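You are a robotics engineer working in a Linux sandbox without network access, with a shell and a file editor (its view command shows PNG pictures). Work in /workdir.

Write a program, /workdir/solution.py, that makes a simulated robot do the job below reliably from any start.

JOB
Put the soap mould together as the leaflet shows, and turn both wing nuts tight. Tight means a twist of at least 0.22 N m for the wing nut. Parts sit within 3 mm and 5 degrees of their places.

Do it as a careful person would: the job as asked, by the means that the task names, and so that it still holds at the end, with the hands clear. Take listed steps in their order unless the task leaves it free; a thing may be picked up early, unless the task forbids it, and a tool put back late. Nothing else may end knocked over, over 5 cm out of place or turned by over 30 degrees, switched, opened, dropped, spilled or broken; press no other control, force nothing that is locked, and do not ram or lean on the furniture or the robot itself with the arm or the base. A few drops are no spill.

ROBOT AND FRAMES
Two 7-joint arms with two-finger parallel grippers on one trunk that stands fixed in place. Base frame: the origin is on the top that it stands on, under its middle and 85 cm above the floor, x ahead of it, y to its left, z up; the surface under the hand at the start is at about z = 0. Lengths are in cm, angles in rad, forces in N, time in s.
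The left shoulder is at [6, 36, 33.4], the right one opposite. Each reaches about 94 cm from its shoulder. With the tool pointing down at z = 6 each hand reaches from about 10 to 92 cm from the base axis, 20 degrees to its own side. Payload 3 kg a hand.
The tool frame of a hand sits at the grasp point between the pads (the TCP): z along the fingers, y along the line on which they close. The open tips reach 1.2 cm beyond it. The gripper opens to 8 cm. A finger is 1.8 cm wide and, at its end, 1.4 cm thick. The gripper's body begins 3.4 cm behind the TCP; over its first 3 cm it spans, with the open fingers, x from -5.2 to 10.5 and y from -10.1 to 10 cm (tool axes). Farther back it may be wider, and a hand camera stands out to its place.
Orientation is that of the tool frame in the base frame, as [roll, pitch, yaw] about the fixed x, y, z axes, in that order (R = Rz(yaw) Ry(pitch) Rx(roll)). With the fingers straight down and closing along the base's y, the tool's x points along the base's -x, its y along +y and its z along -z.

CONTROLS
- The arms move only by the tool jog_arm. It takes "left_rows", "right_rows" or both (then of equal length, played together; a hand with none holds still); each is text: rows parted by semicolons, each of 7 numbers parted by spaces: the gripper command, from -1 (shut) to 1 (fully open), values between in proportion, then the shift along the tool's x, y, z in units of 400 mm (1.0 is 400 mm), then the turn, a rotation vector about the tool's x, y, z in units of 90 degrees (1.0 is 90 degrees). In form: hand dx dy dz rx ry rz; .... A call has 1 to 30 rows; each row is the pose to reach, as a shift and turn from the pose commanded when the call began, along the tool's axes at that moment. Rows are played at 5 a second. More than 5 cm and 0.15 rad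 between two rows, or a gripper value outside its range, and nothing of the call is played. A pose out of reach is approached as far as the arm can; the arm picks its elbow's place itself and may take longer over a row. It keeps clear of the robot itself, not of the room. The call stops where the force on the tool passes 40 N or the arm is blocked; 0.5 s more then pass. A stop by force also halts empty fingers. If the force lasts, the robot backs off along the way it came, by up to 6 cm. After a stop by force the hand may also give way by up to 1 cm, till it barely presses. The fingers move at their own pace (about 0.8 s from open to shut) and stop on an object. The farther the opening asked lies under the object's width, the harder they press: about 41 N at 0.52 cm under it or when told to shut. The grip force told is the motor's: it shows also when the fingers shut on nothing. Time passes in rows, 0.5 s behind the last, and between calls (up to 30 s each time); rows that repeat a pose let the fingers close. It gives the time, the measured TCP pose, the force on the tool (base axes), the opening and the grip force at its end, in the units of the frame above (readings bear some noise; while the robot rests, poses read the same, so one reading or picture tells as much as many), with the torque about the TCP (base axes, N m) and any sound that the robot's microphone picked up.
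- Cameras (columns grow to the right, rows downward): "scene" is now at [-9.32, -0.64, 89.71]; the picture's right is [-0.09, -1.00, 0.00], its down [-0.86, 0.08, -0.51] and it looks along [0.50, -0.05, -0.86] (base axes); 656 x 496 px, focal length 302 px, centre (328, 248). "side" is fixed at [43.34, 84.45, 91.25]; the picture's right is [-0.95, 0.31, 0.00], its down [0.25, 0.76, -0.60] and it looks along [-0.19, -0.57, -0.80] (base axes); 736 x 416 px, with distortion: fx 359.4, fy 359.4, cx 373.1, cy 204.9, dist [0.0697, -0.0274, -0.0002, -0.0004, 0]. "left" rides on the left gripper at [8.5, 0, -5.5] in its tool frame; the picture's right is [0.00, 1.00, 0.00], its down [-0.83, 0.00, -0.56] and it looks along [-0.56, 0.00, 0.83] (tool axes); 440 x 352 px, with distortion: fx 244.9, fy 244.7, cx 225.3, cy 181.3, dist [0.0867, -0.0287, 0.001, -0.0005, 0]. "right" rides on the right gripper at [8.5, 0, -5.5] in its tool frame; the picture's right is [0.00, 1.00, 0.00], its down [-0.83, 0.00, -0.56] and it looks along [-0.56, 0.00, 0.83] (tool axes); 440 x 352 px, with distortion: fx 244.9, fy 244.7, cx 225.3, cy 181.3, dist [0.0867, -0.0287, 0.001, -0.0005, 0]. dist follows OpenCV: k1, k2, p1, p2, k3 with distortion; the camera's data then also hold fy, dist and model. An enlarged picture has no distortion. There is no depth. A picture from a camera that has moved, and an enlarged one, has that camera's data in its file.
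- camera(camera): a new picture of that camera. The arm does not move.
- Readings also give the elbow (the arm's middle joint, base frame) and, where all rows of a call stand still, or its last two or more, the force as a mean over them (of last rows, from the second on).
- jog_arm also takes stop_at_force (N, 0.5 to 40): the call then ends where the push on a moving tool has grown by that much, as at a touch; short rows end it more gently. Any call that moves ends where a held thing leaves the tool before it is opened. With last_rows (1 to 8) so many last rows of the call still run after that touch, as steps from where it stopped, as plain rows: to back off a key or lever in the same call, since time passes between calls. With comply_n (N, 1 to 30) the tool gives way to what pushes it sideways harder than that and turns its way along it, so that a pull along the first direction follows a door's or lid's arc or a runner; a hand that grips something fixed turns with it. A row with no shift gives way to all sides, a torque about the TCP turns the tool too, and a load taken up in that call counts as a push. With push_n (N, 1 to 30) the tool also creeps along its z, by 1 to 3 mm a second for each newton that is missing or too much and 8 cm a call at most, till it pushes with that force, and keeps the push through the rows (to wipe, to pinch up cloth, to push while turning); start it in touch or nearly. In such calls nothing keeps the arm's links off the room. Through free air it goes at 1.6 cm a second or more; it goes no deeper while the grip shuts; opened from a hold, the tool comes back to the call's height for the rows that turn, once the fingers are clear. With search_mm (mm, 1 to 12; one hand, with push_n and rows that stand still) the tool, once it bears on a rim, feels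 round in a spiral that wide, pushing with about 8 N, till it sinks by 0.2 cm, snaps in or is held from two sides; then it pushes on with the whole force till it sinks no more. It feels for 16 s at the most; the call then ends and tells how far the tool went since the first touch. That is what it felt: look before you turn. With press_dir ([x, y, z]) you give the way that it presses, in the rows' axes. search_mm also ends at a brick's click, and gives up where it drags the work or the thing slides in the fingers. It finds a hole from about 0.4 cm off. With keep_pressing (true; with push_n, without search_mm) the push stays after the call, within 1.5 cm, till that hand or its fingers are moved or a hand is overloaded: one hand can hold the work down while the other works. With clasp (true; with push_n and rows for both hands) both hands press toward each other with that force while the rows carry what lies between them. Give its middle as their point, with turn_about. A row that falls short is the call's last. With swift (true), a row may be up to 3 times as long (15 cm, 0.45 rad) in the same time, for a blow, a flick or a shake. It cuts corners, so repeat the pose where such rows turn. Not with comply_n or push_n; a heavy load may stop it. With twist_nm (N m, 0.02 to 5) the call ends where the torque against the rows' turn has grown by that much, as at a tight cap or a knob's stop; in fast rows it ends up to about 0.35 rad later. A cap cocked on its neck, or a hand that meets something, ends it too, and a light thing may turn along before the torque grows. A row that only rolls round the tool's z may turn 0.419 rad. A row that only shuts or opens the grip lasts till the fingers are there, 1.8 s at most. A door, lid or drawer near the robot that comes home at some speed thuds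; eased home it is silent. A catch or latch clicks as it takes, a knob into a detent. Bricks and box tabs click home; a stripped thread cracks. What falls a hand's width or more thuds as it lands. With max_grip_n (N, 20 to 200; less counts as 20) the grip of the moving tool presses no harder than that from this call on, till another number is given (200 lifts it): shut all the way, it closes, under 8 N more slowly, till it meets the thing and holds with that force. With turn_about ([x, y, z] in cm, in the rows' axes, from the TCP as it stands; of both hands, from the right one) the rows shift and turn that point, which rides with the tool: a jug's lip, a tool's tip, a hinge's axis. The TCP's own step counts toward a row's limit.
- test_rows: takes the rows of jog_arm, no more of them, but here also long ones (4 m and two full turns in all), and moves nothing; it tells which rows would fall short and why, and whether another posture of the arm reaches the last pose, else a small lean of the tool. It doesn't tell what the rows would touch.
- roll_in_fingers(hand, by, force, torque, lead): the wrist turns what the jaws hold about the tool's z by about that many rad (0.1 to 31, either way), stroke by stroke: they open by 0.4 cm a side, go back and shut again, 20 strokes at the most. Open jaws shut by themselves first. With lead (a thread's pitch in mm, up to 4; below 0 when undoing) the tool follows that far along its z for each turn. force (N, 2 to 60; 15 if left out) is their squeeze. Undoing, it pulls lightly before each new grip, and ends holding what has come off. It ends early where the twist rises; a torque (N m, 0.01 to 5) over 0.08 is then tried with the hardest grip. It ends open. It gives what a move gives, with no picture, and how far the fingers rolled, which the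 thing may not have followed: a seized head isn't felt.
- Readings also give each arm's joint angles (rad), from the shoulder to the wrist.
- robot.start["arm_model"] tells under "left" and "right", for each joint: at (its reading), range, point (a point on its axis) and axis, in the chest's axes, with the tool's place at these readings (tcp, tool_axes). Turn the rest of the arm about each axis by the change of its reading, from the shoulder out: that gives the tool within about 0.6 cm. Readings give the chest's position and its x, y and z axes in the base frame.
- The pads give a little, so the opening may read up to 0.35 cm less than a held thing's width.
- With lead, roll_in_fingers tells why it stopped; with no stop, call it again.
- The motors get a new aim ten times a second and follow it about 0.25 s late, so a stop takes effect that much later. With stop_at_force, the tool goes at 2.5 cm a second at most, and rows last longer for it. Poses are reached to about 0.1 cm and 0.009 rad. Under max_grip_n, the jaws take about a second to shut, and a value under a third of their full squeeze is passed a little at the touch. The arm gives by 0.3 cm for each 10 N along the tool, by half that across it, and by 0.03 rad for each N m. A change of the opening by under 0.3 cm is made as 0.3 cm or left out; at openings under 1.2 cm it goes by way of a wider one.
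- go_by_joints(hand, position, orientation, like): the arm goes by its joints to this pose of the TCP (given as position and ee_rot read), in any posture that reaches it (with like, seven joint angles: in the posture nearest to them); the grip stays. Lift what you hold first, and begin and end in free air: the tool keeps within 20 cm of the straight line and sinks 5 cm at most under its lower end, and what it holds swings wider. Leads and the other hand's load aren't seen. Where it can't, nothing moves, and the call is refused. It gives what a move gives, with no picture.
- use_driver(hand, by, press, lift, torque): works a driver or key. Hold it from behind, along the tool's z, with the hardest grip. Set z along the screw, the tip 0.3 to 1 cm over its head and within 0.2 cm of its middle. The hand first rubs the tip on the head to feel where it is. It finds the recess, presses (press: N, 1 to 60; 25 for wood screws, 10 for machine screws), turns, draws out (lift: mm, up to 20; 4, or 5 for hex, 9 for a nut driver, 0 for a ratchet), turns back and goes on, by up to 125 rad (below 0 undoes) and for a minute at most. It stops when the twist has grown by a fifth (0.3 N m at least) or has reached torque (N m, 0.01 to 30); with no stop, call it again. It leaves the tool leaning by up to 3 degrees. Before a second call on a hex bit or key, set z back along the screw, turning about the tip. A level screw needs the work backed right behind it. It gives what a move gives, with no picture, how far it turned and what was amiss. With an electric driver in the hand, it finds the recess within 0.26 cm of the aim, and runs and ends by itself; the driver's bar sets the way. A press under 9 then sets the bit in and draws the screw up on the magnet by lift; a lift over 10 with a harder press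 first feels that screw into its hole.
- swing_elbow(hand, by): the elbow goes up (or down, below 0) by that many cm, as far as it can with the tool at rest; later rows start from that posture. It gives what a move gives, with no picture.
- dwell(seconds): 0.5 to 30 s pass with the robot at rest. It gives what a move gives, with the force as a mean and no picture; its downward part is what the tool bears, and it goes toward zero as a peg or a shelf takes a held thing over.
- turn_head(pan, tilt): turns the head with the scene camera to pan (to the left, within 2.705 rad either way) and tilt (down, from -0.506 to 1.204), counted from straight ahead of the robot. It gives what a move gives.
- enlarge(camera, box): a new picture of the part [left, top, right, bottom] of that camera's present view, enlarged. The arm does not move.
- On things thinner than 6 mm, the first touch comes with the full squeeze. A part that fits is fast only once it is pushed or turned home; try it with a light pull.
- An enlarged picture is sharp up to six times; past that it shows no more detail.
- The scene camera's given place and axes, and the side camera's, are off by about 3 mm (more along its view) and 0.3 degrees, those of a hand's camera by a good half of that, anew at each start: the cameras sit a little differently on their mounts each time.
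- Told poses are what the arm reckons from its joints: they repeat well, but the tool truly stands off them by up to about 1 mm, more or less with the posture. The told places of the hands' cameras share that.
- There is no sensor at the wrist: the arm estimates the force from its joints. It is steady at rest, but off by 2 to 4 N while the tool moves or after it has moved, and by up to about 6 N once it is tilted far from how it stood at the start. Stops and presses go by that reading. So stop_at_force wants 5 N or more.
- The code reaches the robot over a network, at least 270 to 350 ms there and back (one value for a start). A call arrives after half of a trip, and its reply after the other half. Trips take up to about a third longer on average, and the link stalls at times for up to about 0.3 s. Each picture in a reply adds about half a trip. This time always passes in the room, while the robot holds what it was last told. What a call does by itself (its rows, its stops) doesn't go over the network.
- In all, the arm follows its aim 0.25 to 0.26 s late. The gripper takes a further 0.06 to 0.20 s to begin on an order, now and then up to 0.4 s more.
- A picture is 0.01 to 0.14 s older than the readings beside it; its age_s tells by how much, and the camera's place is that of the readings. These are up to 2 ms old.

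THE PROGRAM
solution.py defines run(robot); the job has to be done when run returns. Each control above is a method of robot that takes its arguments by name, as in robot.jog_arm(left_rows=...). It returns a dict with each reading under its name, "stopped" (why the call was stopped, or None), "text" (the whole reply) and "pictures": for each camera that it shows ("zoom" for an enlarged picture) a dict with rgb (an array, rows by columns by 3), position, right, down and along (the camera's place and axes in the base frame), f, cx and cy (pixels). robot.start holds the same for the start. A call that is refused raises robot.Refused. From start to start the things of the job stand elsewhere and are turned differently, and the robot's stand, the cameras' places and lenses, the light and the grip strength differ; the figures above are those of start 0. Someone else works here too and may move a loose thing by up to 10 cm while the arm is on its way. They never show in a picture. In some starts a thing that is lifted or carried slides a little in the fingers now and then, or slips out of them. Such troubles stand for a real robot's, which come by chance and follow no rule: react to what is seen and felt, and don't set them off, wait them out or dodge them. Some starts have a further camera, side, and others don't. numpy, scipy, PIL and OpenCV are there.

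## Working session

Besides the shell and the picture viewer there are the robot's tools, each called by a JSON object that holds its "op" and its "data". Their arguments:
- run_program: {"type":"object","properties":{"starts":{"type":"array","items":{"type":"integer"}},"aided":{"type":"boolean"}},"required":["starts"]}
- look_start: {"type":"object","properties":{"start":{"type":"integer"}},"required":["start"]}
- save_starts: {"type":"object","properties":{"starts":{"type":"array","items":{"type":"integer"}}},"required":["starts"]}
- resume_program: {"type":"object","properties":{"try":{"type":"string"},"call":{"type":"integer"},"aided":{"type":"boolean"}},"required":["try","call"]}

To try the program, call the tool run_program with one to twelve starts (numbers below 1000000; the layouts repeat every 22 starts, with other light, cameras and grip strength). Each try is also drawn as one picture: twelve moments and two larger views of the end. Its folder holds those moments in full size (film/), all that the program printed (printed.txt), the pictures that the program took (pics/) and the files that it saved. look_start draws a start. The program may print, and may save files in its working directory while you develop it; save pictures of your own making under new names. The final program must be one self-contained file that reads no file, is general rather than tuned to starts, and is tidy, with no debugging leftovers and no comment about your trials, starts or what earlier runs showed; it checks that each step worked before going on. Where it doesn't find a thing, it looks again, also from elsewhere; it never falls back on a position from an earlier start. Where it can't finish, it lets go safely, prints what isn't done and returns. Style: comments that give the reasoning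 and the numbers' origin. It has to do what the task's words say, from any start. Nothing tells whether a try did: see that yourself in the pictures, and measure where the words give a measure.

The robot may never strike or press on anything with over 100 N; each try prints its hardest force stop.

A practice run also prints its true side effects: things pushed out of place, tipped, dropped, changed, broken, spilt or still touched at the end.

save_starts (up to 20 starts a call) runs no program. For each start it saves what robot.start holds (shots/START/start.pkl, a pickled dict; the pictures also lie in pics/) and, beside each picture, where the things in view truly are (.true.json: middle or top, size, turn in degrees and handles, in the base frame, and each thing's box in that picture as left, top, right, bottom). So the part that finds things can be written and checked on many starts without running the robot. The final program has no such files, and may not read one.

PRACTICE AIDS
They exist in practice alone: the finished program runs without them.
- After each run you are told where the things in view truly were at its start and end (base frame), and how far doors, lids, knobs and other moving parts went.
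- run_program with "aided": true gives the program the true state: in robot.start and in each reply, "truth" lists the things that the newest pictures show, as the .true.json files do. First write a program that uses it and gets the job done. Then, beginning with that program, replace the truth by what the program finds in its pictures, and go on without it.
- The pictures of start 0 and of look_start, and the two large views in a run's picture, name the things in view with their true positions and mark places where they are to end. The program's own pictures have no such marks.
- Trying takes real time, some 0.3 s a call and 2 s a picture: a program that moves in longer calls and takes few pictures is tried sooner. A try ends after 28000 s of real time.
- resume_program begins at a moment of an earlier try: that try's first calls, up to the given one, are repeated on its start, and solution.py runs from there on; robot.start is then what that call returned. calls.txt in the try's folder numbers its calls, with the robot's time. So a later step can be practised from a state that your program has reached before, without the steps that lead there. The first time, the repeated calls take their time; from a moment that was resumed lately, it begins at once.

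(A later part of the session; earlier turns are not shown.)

View /workdir/runs/045_start160/film.png

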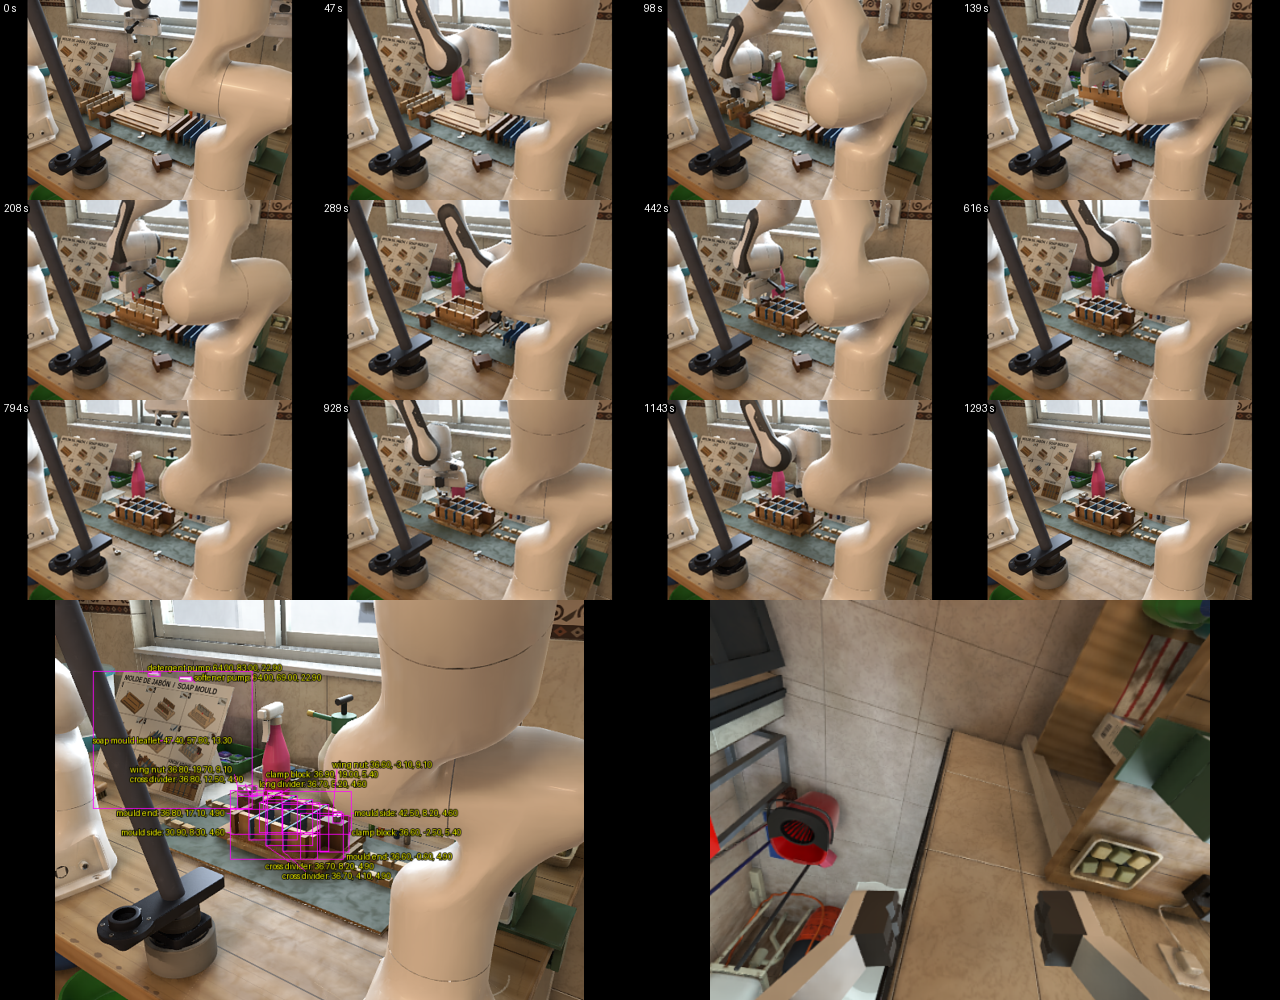

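```bash
cd /workdir && sed -n 1,520p solution.py
```

```text
"""Puts the soap mould together as its leaflet shows, and turns both wing nuts tight.

The leaflet's order: two sides, the long divider, two ends, three cross dividers, two clamp
blocks, two wing nuts.

All is measured with the hands' cameras, by laying the edges of known shapes on those in enlarged
pictures: first the base, then each part before it is taken, in the fingers, and in its seat.
A part that no hand can bring straight in is stood up on the floor, handed to the other arm or
drawn out into the open. A check that fails raises a Setback: the hands are emptied, the part is
looked for, and the step is planned anew.
"""

import collections
import contextlib
import functools
import itertools
import random

import cv2
import numpy as np
from scipy.spatial.transform import Rotation


# ----------------------------------------------------------------------------
# Poses: 4 x 4 matrices, lengths in cm
# ----------------------------------------------------------------------------

X, Y, Z = np.eye(3)
DEG = np.pi / 180


def pose(position=(0, 0, 0), axes=np.eye(3)):
    matrix = np.eye(4)
    matrix[:3, :3], matrix[:3, 3] = axes, position
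    return matrix


def shift(x=0.0, y=0.0, z=0.0):
    return pose((x, y, z))


def turn(axis, angle=1.0):
    return pose(axes=cv2.Rodrigues(np.asarray(axis, float) * angle)[0])


def inv(matrix):
    return pose(-matrix[:3, :3].T @ matrix[:3, 3], matrix[:3, :3].T)


def carry(matrix, points):
    """The points as they lie once `matrix` has moved them."""
    return np.asarray(points, float) @ matrix[:3, :3].T + matrix[:3, 3]


def unit(vectors):
    return vectors / np.maximum(np.linalg.norm(vectors, axis=-1, keepdims=True), 1e-9)


def cross(a, b):
    """The same as np.cross, but several times as fast on small arrays."""
    return a[..., [1, 2, 0]] * b[..., [2, 0, 1]] - a[..., [2, 0, 1]] * b[..., [1, 2, 0]]


def step_of(matrix):
    """A pose as six numbers: its shift and its rotation vector."""
    return np.r_[matrix[:3, 3], Rotation.from_matrix(matrix[:3, :3]).as_rotvec()]


def from_step(step):
    return pose(step[:3], cv2.Rodrigues(np.asarray(step[3:], float))[0])


def gap(a, b):
    """Distance and angle between two poses."""
    step = step_of(inv(a) @ b)
    return np.linalg.norm(step[:3]), np.linalg.norm(step[3:])


def between(a, b, share):
    return a @ from_step(step_of(inv(a) @ b) * share)


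def lifted(matrix, height):
    return shift(z=height) @ matrix


def tool_pose(position, closing, pointing):
    """The tool with its fingers along `pointing`, closing along `closing`."""
    y, z = unit(np.asarray(closing, float)), unit(np.asarray(pointing, float))
    return pose(position, np.c_[np.cross(y, z), y, z])


def from_above(position, yaw, tilt=0.0):
    """The tool pointing down. At no yaw its camera is on the robot's side; tilt raises the camera."""
    return pose(position) @ turn(Z, yaw) @ turn(Y, np.pi + tilt)


def yaw_of(matrix):
    return np.arctan2(matrix[1, 0], matrix[0, 0])


# ----------------------------------------------------------------------------
# Shapes
# ----------------------------------------------------------------------------

def box(xs, ys, zs):
    """A box, as the matrix that maps the cube from -1 to 1 onto it."""
    low, high = np.array([sorted(xs), sorted(ys), sorted(zs)], float).T
    return pose((low + high) / 2, np.diag((high - low) / 2))


def post(x, y, radius, height):
    """Four boxes that make an eight-sided post round a cylinder."""
    arm = box((-radius, radius), (-0.42 * radius, 0.42 * radius), (0, height))
    return [shift(x, y) @ turn(Z, k * np.pi / 4) @ arm for k in range(4)]


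def clearance(moving, fixed, far=4.0, singly=False):
    """For each set of boxes in `moving`, its least gap to the boxes `fixed` (or to each singly), at most `far`.

    Two boxes are apart by at least the widest gap along a face's normal or across
    two of their edges (the separating axis theorem).
    """
    boxes = moving.reshape(-1, 4, 4)
    gaps = np.full((len(boxes), len(fixed) if singly else 1), float(far))
    for first in range(0, len(boxes), 1000):  # in lots, to spare memory
        lot = boxes[first:first + 1000]
        spans = [np.abs(each[:, :3, :3]).sum(2) for each in (lot, fixed)]
        rough = np.abs(lot[:, None, :3, 3] - fixed[:, :3, 3]) - spans[0][:, None] - spans[1]
        mine, theirs = np.nonzero((rough < far).all(2))
        a, b = (each[:, :3, :3].transpose(0, 2, 1) for each in (lot[mine], fixed[theirs]))
        across = cross(unit(a)[:, :, None], unit(b)[:, None]).reshape(-1, 9, 3) + 1e-6 * Z
        ways = unit(np.concatenate([a, b, across], 1))
        offset = (lot[mine, :3, 3] - fixed[theirs, :3, 3])[..., None]
        extent = np.abs(ways @ np.concatenate([a, b], 1).transpose(0, 2, 1)).sum(2)
        np.minimum.at(gaps, (first + mine, theirs * singly), (np.abs(ways @ offset)[..., 0] - extent).max(1))
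    gaps = gaps.reshape(*moving.shape[:-2], gaps.shape[1]).min(-2)
    return gaps if singly else gaps.min(-1)


def prism(outline, axis, low, high):
    """A convex outline drawn out along an axis, as the corners of its two ends."""
    return np.array([np.insert(np.array(outline, float), axis, end, axis=1) for end in (low, high)])


def slab(xs, ys, zs):
    return prism([(xs[0], ys[0]), (xs[1], ys[0]), (xs[1], ys[1]), (xs[0], ys[1])], 2, *zs)


def rod(radius, low, high, y=0.0):
    angles = np.arange(24) * np.pi / 12
    return prism(np.c_[radius * np.cos(angles), y + radius * np.sin(angles)], 2, low, high)


def spread(length, spacing):
    """Shares of a length, about `spacing` apart and clear of its ends."""
    count = max(1, round(length / spacing))
    return (np.arange(count) + 0.5) / count


class Shape:
    """A thing made of convex prisms, with points sown along its edges and over its faces."""

    def __init__(self, prisms, spacing, holes=(), boxes=None):
        self.prisms = prisms
        self.corners = np.concatenate([each.reshape(-1, 3) for each in prisms])
        self.low, self.high = self.corners.min(0), self.corners.max(0)
        self.middle = (self.low + self.high) / 2
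        self.size = np.linalg.norm(self.high - self.low)
        self.boxes = np.array([box(*zip(self.low, self.high))] if boxes is None else boxes)
        planes = [self._planes(each) for each in prisms]
        self.planes = np.concatenate(planes)
        self.firsts = np.cumsum([0] + [len(each) for each in planes[:-1]])

        edges = np.concatenate([self._edges(each, spacing) for each in prisms])
        points, ways, faces, smooth = edges[:, :3], edges[:, 3:6], edges[:, 6:9], edges[:, 12] > 0
        # Where prisms join flush there is no edge: the material fills half the way round, or all.
        angles = (np.arange(24)[:, None, None] + 0.5) * np.pi / 12
        ring = points + 0.02 * (np.cos(angles) * faces + np.sin(angles) * np.cross(ways, faces))
        filled = sum(self.holds(each).astype(int) for each in ring)
        keep = np.where(smooth, filled < 14, (np.abs(filled - 12) > 1) & (filled < 23))
        edges[filled > 13, 6:12] = 0  # a hollow edge is never an outline
        rims = [self._edges(each, spacing) for each in holes]
        rims = [np.c_[rim[:, :6], np.zeros((len(rim), 7))][rim[:, 12] == 0] for rim in rims]
        edges = np.concatenate([edges[keep]] + rims)
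        self.points, self.ways, self.smooth = edges[:, :3], edges[:, 3:6], edges[:, 12] > 0
        self.faces = edges[:, 6:12].reshape(-1, 2, 3)

        spots = np.concatenate([self._spots(each, plane, 2 * spacing) for each, plane in zip(prisms, planes)])
        self.spots = spots[~self.holds(spots)]

    @staticmethod
    def _planes(corners):
        """Outward normals and offsets: first of the sides, then of the two ends."""
        axis = unit(corners[1, 0] - corners[0, 0])
        normals = np.r_[unit(np.cross(np.roll(corners[0], -1, 0) - corners[0], axis)), [-axis, axis]]
        anchors = np.r_[corners[0], corners[:, 0]]
        normals *= np.sign(((anchors - corners.mean((0, 1))) * normals).sum(1))[:, None]
        return np.c_[normals, -(normals * anchors).sum(1)]

    @classmethod
    def _edges(cls, corners, spacing):
        """Rows of: point, way, the normals of the two faces, whether it only stands for a curve."""
        normals, count = cls._planes(corners)[:, :3], corners.shape[1]
        lines = [(corners[0, k], corners[1, k], k, (k - 1) % count, count > 12) for k in range(count)]
        lines += [(corners[end, k], corners[end, (k + 1) % count], k, count + end, False)
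                  for k in range(count) for end in (0, 1)]
        return np.array([np.r_[a + share * (b - a), unit(b - a), normals[one], normals[other], smooth]
                         for a, b, one, other, smooth in lines if count > 12 or np.linalg.norm(b - a) > 0.3
                         for share in spread(np.linalg.norm(b - a), spacing)])

    @staticmethod
    def _spots(corners, planes, spacing):
        """Points just off the faces."""
        count = corners.shape[1]
        spots = [end.mean(0) + share * (corner - end.mean(0)) + 0.01 * plane[:3]
                 for end, plane in zip(corners, planes[count:])
                 for corner in end[::1 + count // 8] for share in (0.3, 0.65)]
        for k in range(0, count, 1 + count // 12):
            along, up = corners[0, (k + 1) % count] - corners[0, k], corners[1, k] - corners[0, k]
            spots += [corners[0, k] + a * along + b * up + 0.01 * planes[k, :3]
                      for a in spread(np.linalg.norm(along), spacing) for b in spread(np.linalg.norm(up), spacing)]
        return np.array(spots)

    def holds(self, points):
        depth = points @ self.planes[:, :3].T + self.planes[:, 3]
        return (np.maximum.reduceat(depth, self.firsts, axis=-1) < 0).any(-1)

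    def hides(self, points, eye):
        """Which points the shape hides from an eye, all in its own frame."""
        points = points + 0.03 * unit(eye - points)
        start = points @ self.planes[:, :3].T + self.planes[:, 3]
        rate = (eye - points) @ self.planes[:, :3].T + 1e-12
        share = -start / rate
        enter = np.maximum.reduceat(np.where(rate < 0, share, 0), self.firsts, axis=-1)
        leave = np.minimum.reduceat(np.where(rate > 0, share, 1), self.firsts, axis=-1)
        return (np.maximum(enter, 0) < np.minimum(leave, 1)).any(-1)


def board(length, thickness, height, notches, upward):
    """A board standing on z = 0 along x; `notches` gives the middle and width of each."""
    depth, bevel = 2.25, 0.2
    stops = [-length / 2] + [x + side * width / 2 for x, width in notches for side in (-1, 1)] + [length / 2]
    outlines = [[(-length / 2, 0), (length / 2, 0), (length / 2, height - depth), (-length / 2, height - depth)]]
    for left, right in zip(stops[::2], stops[1::2]):
        outlines.append(
            [(left, height - depth), (right, height - depth)]
            + ([(right, height - bevel), (right - bevel, height)] if right < stops[-1] else [(right, height)])
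            + ([(left + bevel, height), (left, height - bevel)] if left > stops[0] else [(left, height)]))
    return Shape([prism([(x, z if upward else height - z) for x, z in outline], 1, -thickness / 2, thickness / 2)
                  for outline in outlines], 0.5)


# The kit, as measured in enlarged pictures. Every part stands on z = 0 as it does in the mould.
THIN, THICK = 0.52, 1.32  # widths of the notches and grooves: 0.12 over the boards
BOARD_TOP, GROOVE_FLOOR, BASE_TOP, MOULD_TOP = 0.9, 2.1, 2.7, 7.1
SIDE_X, END_Y, CELL_Y, STUD_Y = 5.8, 8.9, 4.25, 11.45
STUD_TOP, THREAD_TOP, BLOCK_TOP = 9.6, 8.7, 8.1

CELL_NOTCHES = [(-CELL_Y, THIN), (0, THIN), (CELL_Y, THIN)]
NUT_ROLL = 16 * DEG  # a lying nut rolls this far, till the tip of one wing is down
WING = np.array([(0.74, 0.25), (1.87, 0.7), (2.07, 1.9), (1.42, 2.07), (0.7, 1.23)])
SHAPES = {
    "side": board(21, 1.2, 5, [(-END_Y, THICK), *CELL_NOTCHES, (END_Y, THICK)], True),
    "long divider": board(16.3, 0.4, 5, CELL_NOTCHES, True),
    "end": board(15, 1.2, 4.4, [(-SIDE_X, THICK), (SIDE_X, THICK)], False),
    "cross divider": board(15, 0.4, 4.4, [(-SIDE_X, THICK), (0, THIN), (SIDE_X, THICK)], False),
    "clamp block": Shape([slab((-1.8, 1.8), (-1.3, 1.3), (0, 5.4)), slab((1.8, 3.1), (-1.3, 1.3), (4.4, 5.4))],
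                         0.3, holes=[rod(0.39, 0, 5.4)],
                         boxes=[box((-1.8, 1.8), (-1.3, 1.3), (0, 5.4)), box((1.8, 3.1), (-1.3, 1.3), (4.4, 5.4))]),
    "wing nut": Shape([rod(0.8, 0, 1.2), prism(WING, 1, -0.16, 0.16), prism(WING * (-1, 1), 1, -0.16, 0.16)],
                      0.17, holes=[rod(0.35, 0, 1.2)],
                      boxes=[box((-0.8, 0.8), (-0.8, 0.8), (0, 1.2)), box((-1.9, 1.9), (-0.16, 0.16), (0.4, 1.5))]
                      + [box((way * 1.15, way * 2.07), (-0.16, 0.16), (0.7, 2.07)) for way in (1, -1)]),
}


def base_shape():
    """The base with its grooves and studs. Its frame, on the table under the base's middle with
    y through the studs and x away from the robot, is the frame of the mould."""
    strips = [(-8, -SIDE_X - THICK / 2, 0), (-SIDE_X - THICK / 2, -SIDE_X + THICK / 2, 10.56),
              (-SIDE_X + THICK / 2, -THIN / 2, 0)]
    strips += [(-THIN / 2, THIN / 2, 8.21)] + [(-high, -low, groove) for low, high, groove in strips]
    prisms = [slab((-8, 8), (-13.4, 13.4), (BOARD_TOP, GROOVE_FLOOR))]
    for low, high, groove in strips:
        prisms += [slab((low, high), ys, (GROOVE_FLOOR, BASE_TOP))
                   for ys in ([(-13.4, -groove), (groove, 13.4)] if groove else [(-13.4, 13.4)])]
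    prisms += [rod(0.3, BASE_TOP, STUD_TOP, y) for y in (-STUD_Y, STUD_Y)]
    studs = [box((-0.3, 0.3), (y - 0.3, y + 0.3), (BASE_TOP, STUD_TOP)) for y in (-STUD_Y, STUD_Y)]
    return Shape(prisms, 0.6, boxes=[box((-8, 8), (-13.4, 13.4), (0, BASE_TOP))] + studs)


BASE = base_shape()


# ----------------------------------------------------------------------------
# What takes up room
# ----------------------------------------------------------------------------

# In the frame of the mould: the board that the base is cleated to, and the bars of its two racks.
BOARD = box((-16.7, 9.8), (-30.2, 27.8), (0, BOARD_TOP))
FIXTURE = np.array(
    [BOARD, box((-9.1, 9.1), (-9.2, 9.2), (0, 2.3)), box((-4.8, 4.8), (-14.5, 14.5), (0, 2.3))]
    + [box((x - 0.7, x + 0.7), (16.2, 27.2), (0, 2.4)) for x in (-9.95, 3.05)]
    + [box((x - 0.7, x + 0.7), (-29.8, -15.2), (0, 2.4)) for x in (-4.6, 1.7)])
# The slots of the racks, where the boards are kept standing.
SLOTS = [(kind, shift(x, y, 1.2)) for x, slots in (
    (-3.42, [("side", 17.73), ("long divider", 21.66), ("side", 25.58)]),
    (-1.44, [("end", -16.89), ("end", -20.19), ("cross divider", -23.11), ("cross divider", -25.81),
             ("cross divider", -28.52)])) for kind, y in slots]
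# What stands round the board, each with about 0.5 cm to spare.
SURROUNDINGS = np.array([
    box((-4.8, 7.5), (-47, -35.6), (0, 17.1)), box((-3.1, 5.7), (-47, -36.6), (0, 21.7)),  # flaker
    box((-12.5, -4), (-45, -39.4), (0, 16)), box((-7, -4), (-45, -37.5), (0, 5.5)),  # its crank and its drawer
    box((0.5, 40), (28, 75), (0, 7)), box((4, 40), (28, 75), (0, 14)),  # leaflet, leaning back
    box((7.5, 40), (28, 75), (0, 20)), box((10.5, 40), (28, 75), (0, 32)),
    box((10.9, 22), (13, 22), (0, 24.5)), box((18.5, 40), (-8, 28), (0, 26.5)),  # spray bottles
    box((11.8, 16.5), (-22, -10), (0, 5.6)),  # batteries
    box((19, 40), (-47, 28), (0, 8)), box((-25, 1), (38, 75), (0, 8)),  # trays and other small things
    box((30, 40), (-90, 90), (0, 70))])  # wall
# In the robot's frame: the table, and the mast of the head.
STAND = np.array([box((-20, 80), (-100, 100), (-9, 0)),
                  box((-6, 5.8), (-5.8, 5.8), (0, 5)), box((-16, 4), (-4.5, 4.5), (0, 100))])
OPEN_AIR = np.array([30.0, 0, 30])  # between the arms and over the board: room to turn the hand

# The hand in the tool's frame: body, cable box, camera and its stalk, wrist.
CAMERA = pose((8.5, 0, -5.5), unit(np.array([(0, 1, 0), (-0.83, 0, -0.56), (-0.56, 0, 0.83)])).T)
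HAND = [box((-2.3, 2.3), (-10.3, 10.3), (-11, -3.3)), box((-5.5, -2), (-2.1, 2.1), (-8.3, -4)),
        CAMERA @ box((-2.2, 2.2), (-1.75, 1.75), (-2.5, 0.4)), box((2, 8), (-1.5, 1.5), (-10.5, -6.5)),
        box((-3, 3), (-9.5, 9.5), (-17, -11)), box((-5, 5), (-5, 5), (-29, -11))]
# A finger, from its pad outward. Behind the pad its back slopes out by 0.75 cm for each cm.
FINGER = np.array([box((-0.9, 0.9), (0, 1.4), (-2, 1.2)), box((-1.1, 1.1), (0, 2.7), (-3.3, -2)),
                   pose((0, 1.3, -1.2), [(1, 0, 0), (0, 0.7, -0.6), (0, 0, 0.8)])])


def hand_boxes(opening):
    """The six boxes of the fingers, then those of the rest of the hand."""
    finger = shift(y=opening / 2) @ FINGER
    return np.concatenate([finger, turn(Z, np.pi) @ finger, HAND])


@functools.cache
def assembly(seats):
    """The base with boards in their seats as one shape. Each seat is a kind and six numbers."""
    return Shape(BASE.prisms + [carry(from_step(np.array(seat)), each) for kind, *seat in seats
                                for each in SHAPES[kind].prisms], 0.6)


class Part:
    """One part of the kit and where it was last known to be."""

    def __init__(self, kind, where):
        self.kind, self.shape, self.pose = kind, SHAPES[kind], where
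        self.is_board = self.shape.size > 10
        self.visited = []  # the poses it has been taken from
        self.seat = None  # its place in the mould, once it is there
        self.tight = False

    @property
    def boxes(self):
        return self.pose @ self.shape.boxes

    @property
    def middle(self):
        return carry(self.pose, self.shape.middle)


class Bench:
    """The mould's frame and the parts found so far."""

    def __init__(self):
        self.frame = None
        self.parts = []
        self.stand = STAND

    def boxes(self, without=()):
        if self.frame is None:
            # Until the base is found, keep above everything that could stand on the table.
            return np.concatenate([self.stand, [box((10, 80), (-75, 75), (0, 27))]])
        return np.concatenate([self.stand, self.frame @ np.concatenate([FIXTURE, SURROUNDINGS, BASE.boxes])]
                              + [part.boxes for part in self.parts if part not in without])

    def hiders(self, without=()):
        return [(BASE, self.frame)] + [(part.shape, part.pose) for part in self.parts if part not in without]

    def seated(self):
        return [part for part in self.parts if part.seat is not None]

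    def floor(self, points):
        """Height of the board or the table at some points."""
        inside = np.abs(carry(np.linalg.inv(self.frame @ BOARD), points)[..., :2]).max(-1) < 1
        return np.where(inside, BOARD_TOP, 0.0)

    def laid(self, shape, where):
        """A pose, raised or lowered till a thing of that shape touches the floor."""
        corners = carry(where, shape.corners)
        return lifted(where, (self.floor(corners) - corners[:, 2]).max())


# ----------------------------------------------------------------------------
# Pictures, and fitting a shape's edges to them
# ----------------------------------------------------------------------------

CUBE = Shape([slab((-1, 1), (-1, 1), (-1, 1))], 1)
# Hue is told as log(red / green) and log(blue / green), less those of the base's wood, which takes
# out the camera's cast. For each kind: its hue in light, in shade, and the spread about that line.
HUES = {"side": ((0, 0), (0.17, -0.33), 0.04), "long divider": ((-0.22, 0.33), (-0.07, 0.11), 0.04),
        "end": ((0.13, -0.02), (0.16, -0.14), 0.04), "cross divider": ((-0.8, 0.72), (-0.5, 0.53), 0.1),
        "clamp block": ((0.09, 0.1), (0.16, 0), 0.04), "wing nut": ((-0.24, 0.32), (-0.12, 0.22), 0.035)}


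def hue(rgb):
    logs = np.log(rgb + 3)
    return logs[..., ::2] - logs[..., 1:2]


class Picture:
    """An enlarged picture of a hand's camera; these have no distortion."""

    def __init__(self, shot, mount, fingers, wood=None):
        self.told = pose(shot["position"], Rotation.from_matrix(
            np.c_[shot["right"], shot["down"], shot["along"]]).as_matrix())
        self.camera = self.told @ mount
        self.focal, self.centre = shot["f"], np.array([shot["cx"], shot["cy"]]) - 0.5
        self.rgb = cv2.GaussianBlur(np.asarray(shot["rgb"], np.float32), (0, 0), 0.7)
        self.size = np.array(self.rgb.shape[1::-1])
        self.fingers = [(CUBE, finger) for finger in fingers]
        self.wood = wood

    @property
    def eye(self):
        return self.camera[:3, 3]

    def pixels(self, local):
        """Where points given in the camera's own frame show."""
        return self.focal * local[..., :2] / np.maximum(local[..., 2:], 0.5) + self.centre

    def project(self, points):
        return self.pixels(carry(inv(self.camera), points))

    def rays(self, pixels):
        return unit(np.insert((pixels - self.centre) / self.focal, 2, 1, axis=-1)) @ self.camera[:3, :3].T

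    def scale(self, point):
        """Pixels for a cm at a point."""
        return self.focal / max(carry(inv(self.camera), point)[2], 5)

    def shows(self, pixels):
        return ((pixels > 3) & (pixels < self.size - 4)).all(-1)

    def colours(self, pixels):
        if not pixels.size:
            return np.zeros((*pixels.shape[:-1], 3))
        flat = pixels.reshape(len(pixels), -1, 2).astype(np.float32)
        found = cv2.remap(self.rgb, flat, None, cv2.INTER_LINEAR, borderMode=cv2.BORDER_REPLICATE)
        return found.reshape(*pixels.shape[:-1], 3)

    def likeness(self, kind, rgb):
        """How much some colours are like those of a kind of part (0 to 1)."""
        lit, shaded, spread_ = map(np.array, HUES[kind])
        off, way = hue(rgb) - self.wood - lit, shaded - lit
        off -= np.clip(off @ way / (way @ way), 0, 1)[..., None] * way
        return np.exp(-0.5 * (off ** 2).sum(-1) / spread_ ** 2)

    def sees(self, points, hiders):
        """Which points are in the picture and behind none of `hiders`, pairs of shape and pose."""
        seen = self.shows(self.project(points))
        for shape, where in [*hiders, *self.fingers]:
            back = np.linalg.inv(where)
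            seen[seen] = ~shape.hides(carry(back, points[seen]), carry(back, self.eye))
        return seen

    def edges_of(self, shape, where, hiders):
        """The shape's edge points that show, and the direction across each in the picture."""
        facing = (shape.faces * (carry(inv(where), self.eye) - shape.points)[:, None]).sum(2) > 0
        index = np.flatnonzero(~shape.smooth | (facing[:, 0] != facing[:, 1]))
        index = index[self.sees(carry(where, shape.points[index]), [(shape, where), *hiders])]
        points = shape.points[index]
        along = unit(self.project(carry(where, points + 0.01 * shape.ways[index])) - self.project(carry(where, points)))
        return points, along[:, ::-1] * (-1, 1)

    def find_edges(self, pixels, across, reach):
        """How far across from each pixel the likeliest edge lies, and how clear it is (0 to 1)."""
        steps = np.arange(-np.ceil(reach) - 2, np.ceil(reach) + 3)
        aside = np.array([-2, 0, 2])[:, None, None] * (across[:, ::-1] * (-1, 1))[:, None, None]
        profile = self.colours(pixels[:, None, None] + aside + steps[:, None] * across[:, None, None]).mean(1)
        # Contrast counts against the brightness, so that edges in shade weigh the same.
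        slope = np.linalg.norm(profile[:, 2:] - profile[:, :-2], axis=2) / (profile.mean((1, 2))[:, None] + 25)
        before, peak, after = slope[:, :-2], slope[:, 1:-1], slope[:, 2:]
        offset = steps[2:-2] + np.clip(0.5 * (after - before) / np.maximum(2 * peak - before - after, 1e-6), -1, 1)
        clear = np.where((peak >= before) & (peak > after), np.clip((peak - 0.04) / (peak + 0.04), 0, 1), 0)
        best = np.arange(len(pixels)), (clear / (1 + (1.5 * offset / reach) ** 2)).argmax(1)
        return offset[best], clear[best]


def fit_edges(shape, pictures, seen_from, slack, hiders=(), reach=0.3):
    """Finds the values that lay a shape's edges on those in the pictures.

    `seen_from(values)` gives the shape's pose in each camera's frame; `slack` is how far each value
    may be expected to lie from zero, and `reach` how many cm the edges may be off at first.
    """
    slack = np.asarray(slack, float)
    values = np.zeros(len(slack))
    for narrow in (1, 0.6, 0.35, 0.2, 0.1):
        matches = []
        for picture, local in zip(pictures, seen_from(values)):
            where = picture.camera @ local
            scale = picture.scale(carry(where, shape.middle))
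            points, across = picture.edges_of(shape, where, hiders)
            pixels, span = picture.pixels(carry(local, points)), max(2.0, narrow * reach * scale)
            offset, clear = picture.find_edges(pixels, across, span)
            # Neighbours on an edge err together: a picture counts for 30 points at most.
            trust = clear / (0.4 + 0.01 * scale) ** 2 * min(1, 30 / max(len(points), 1))
            matches.append((points, across, (pixels * across).sum(1) + offset, trust, np.full(len(points), span / 3)))

        def misses(values):
            return np.concatenate([
                (picture.pixels(carry(local, points)) * across).sum(1) - found
                for picture, local, (points, across, found, _, _) in zip(pictures, seen_from(values), matches)])
```

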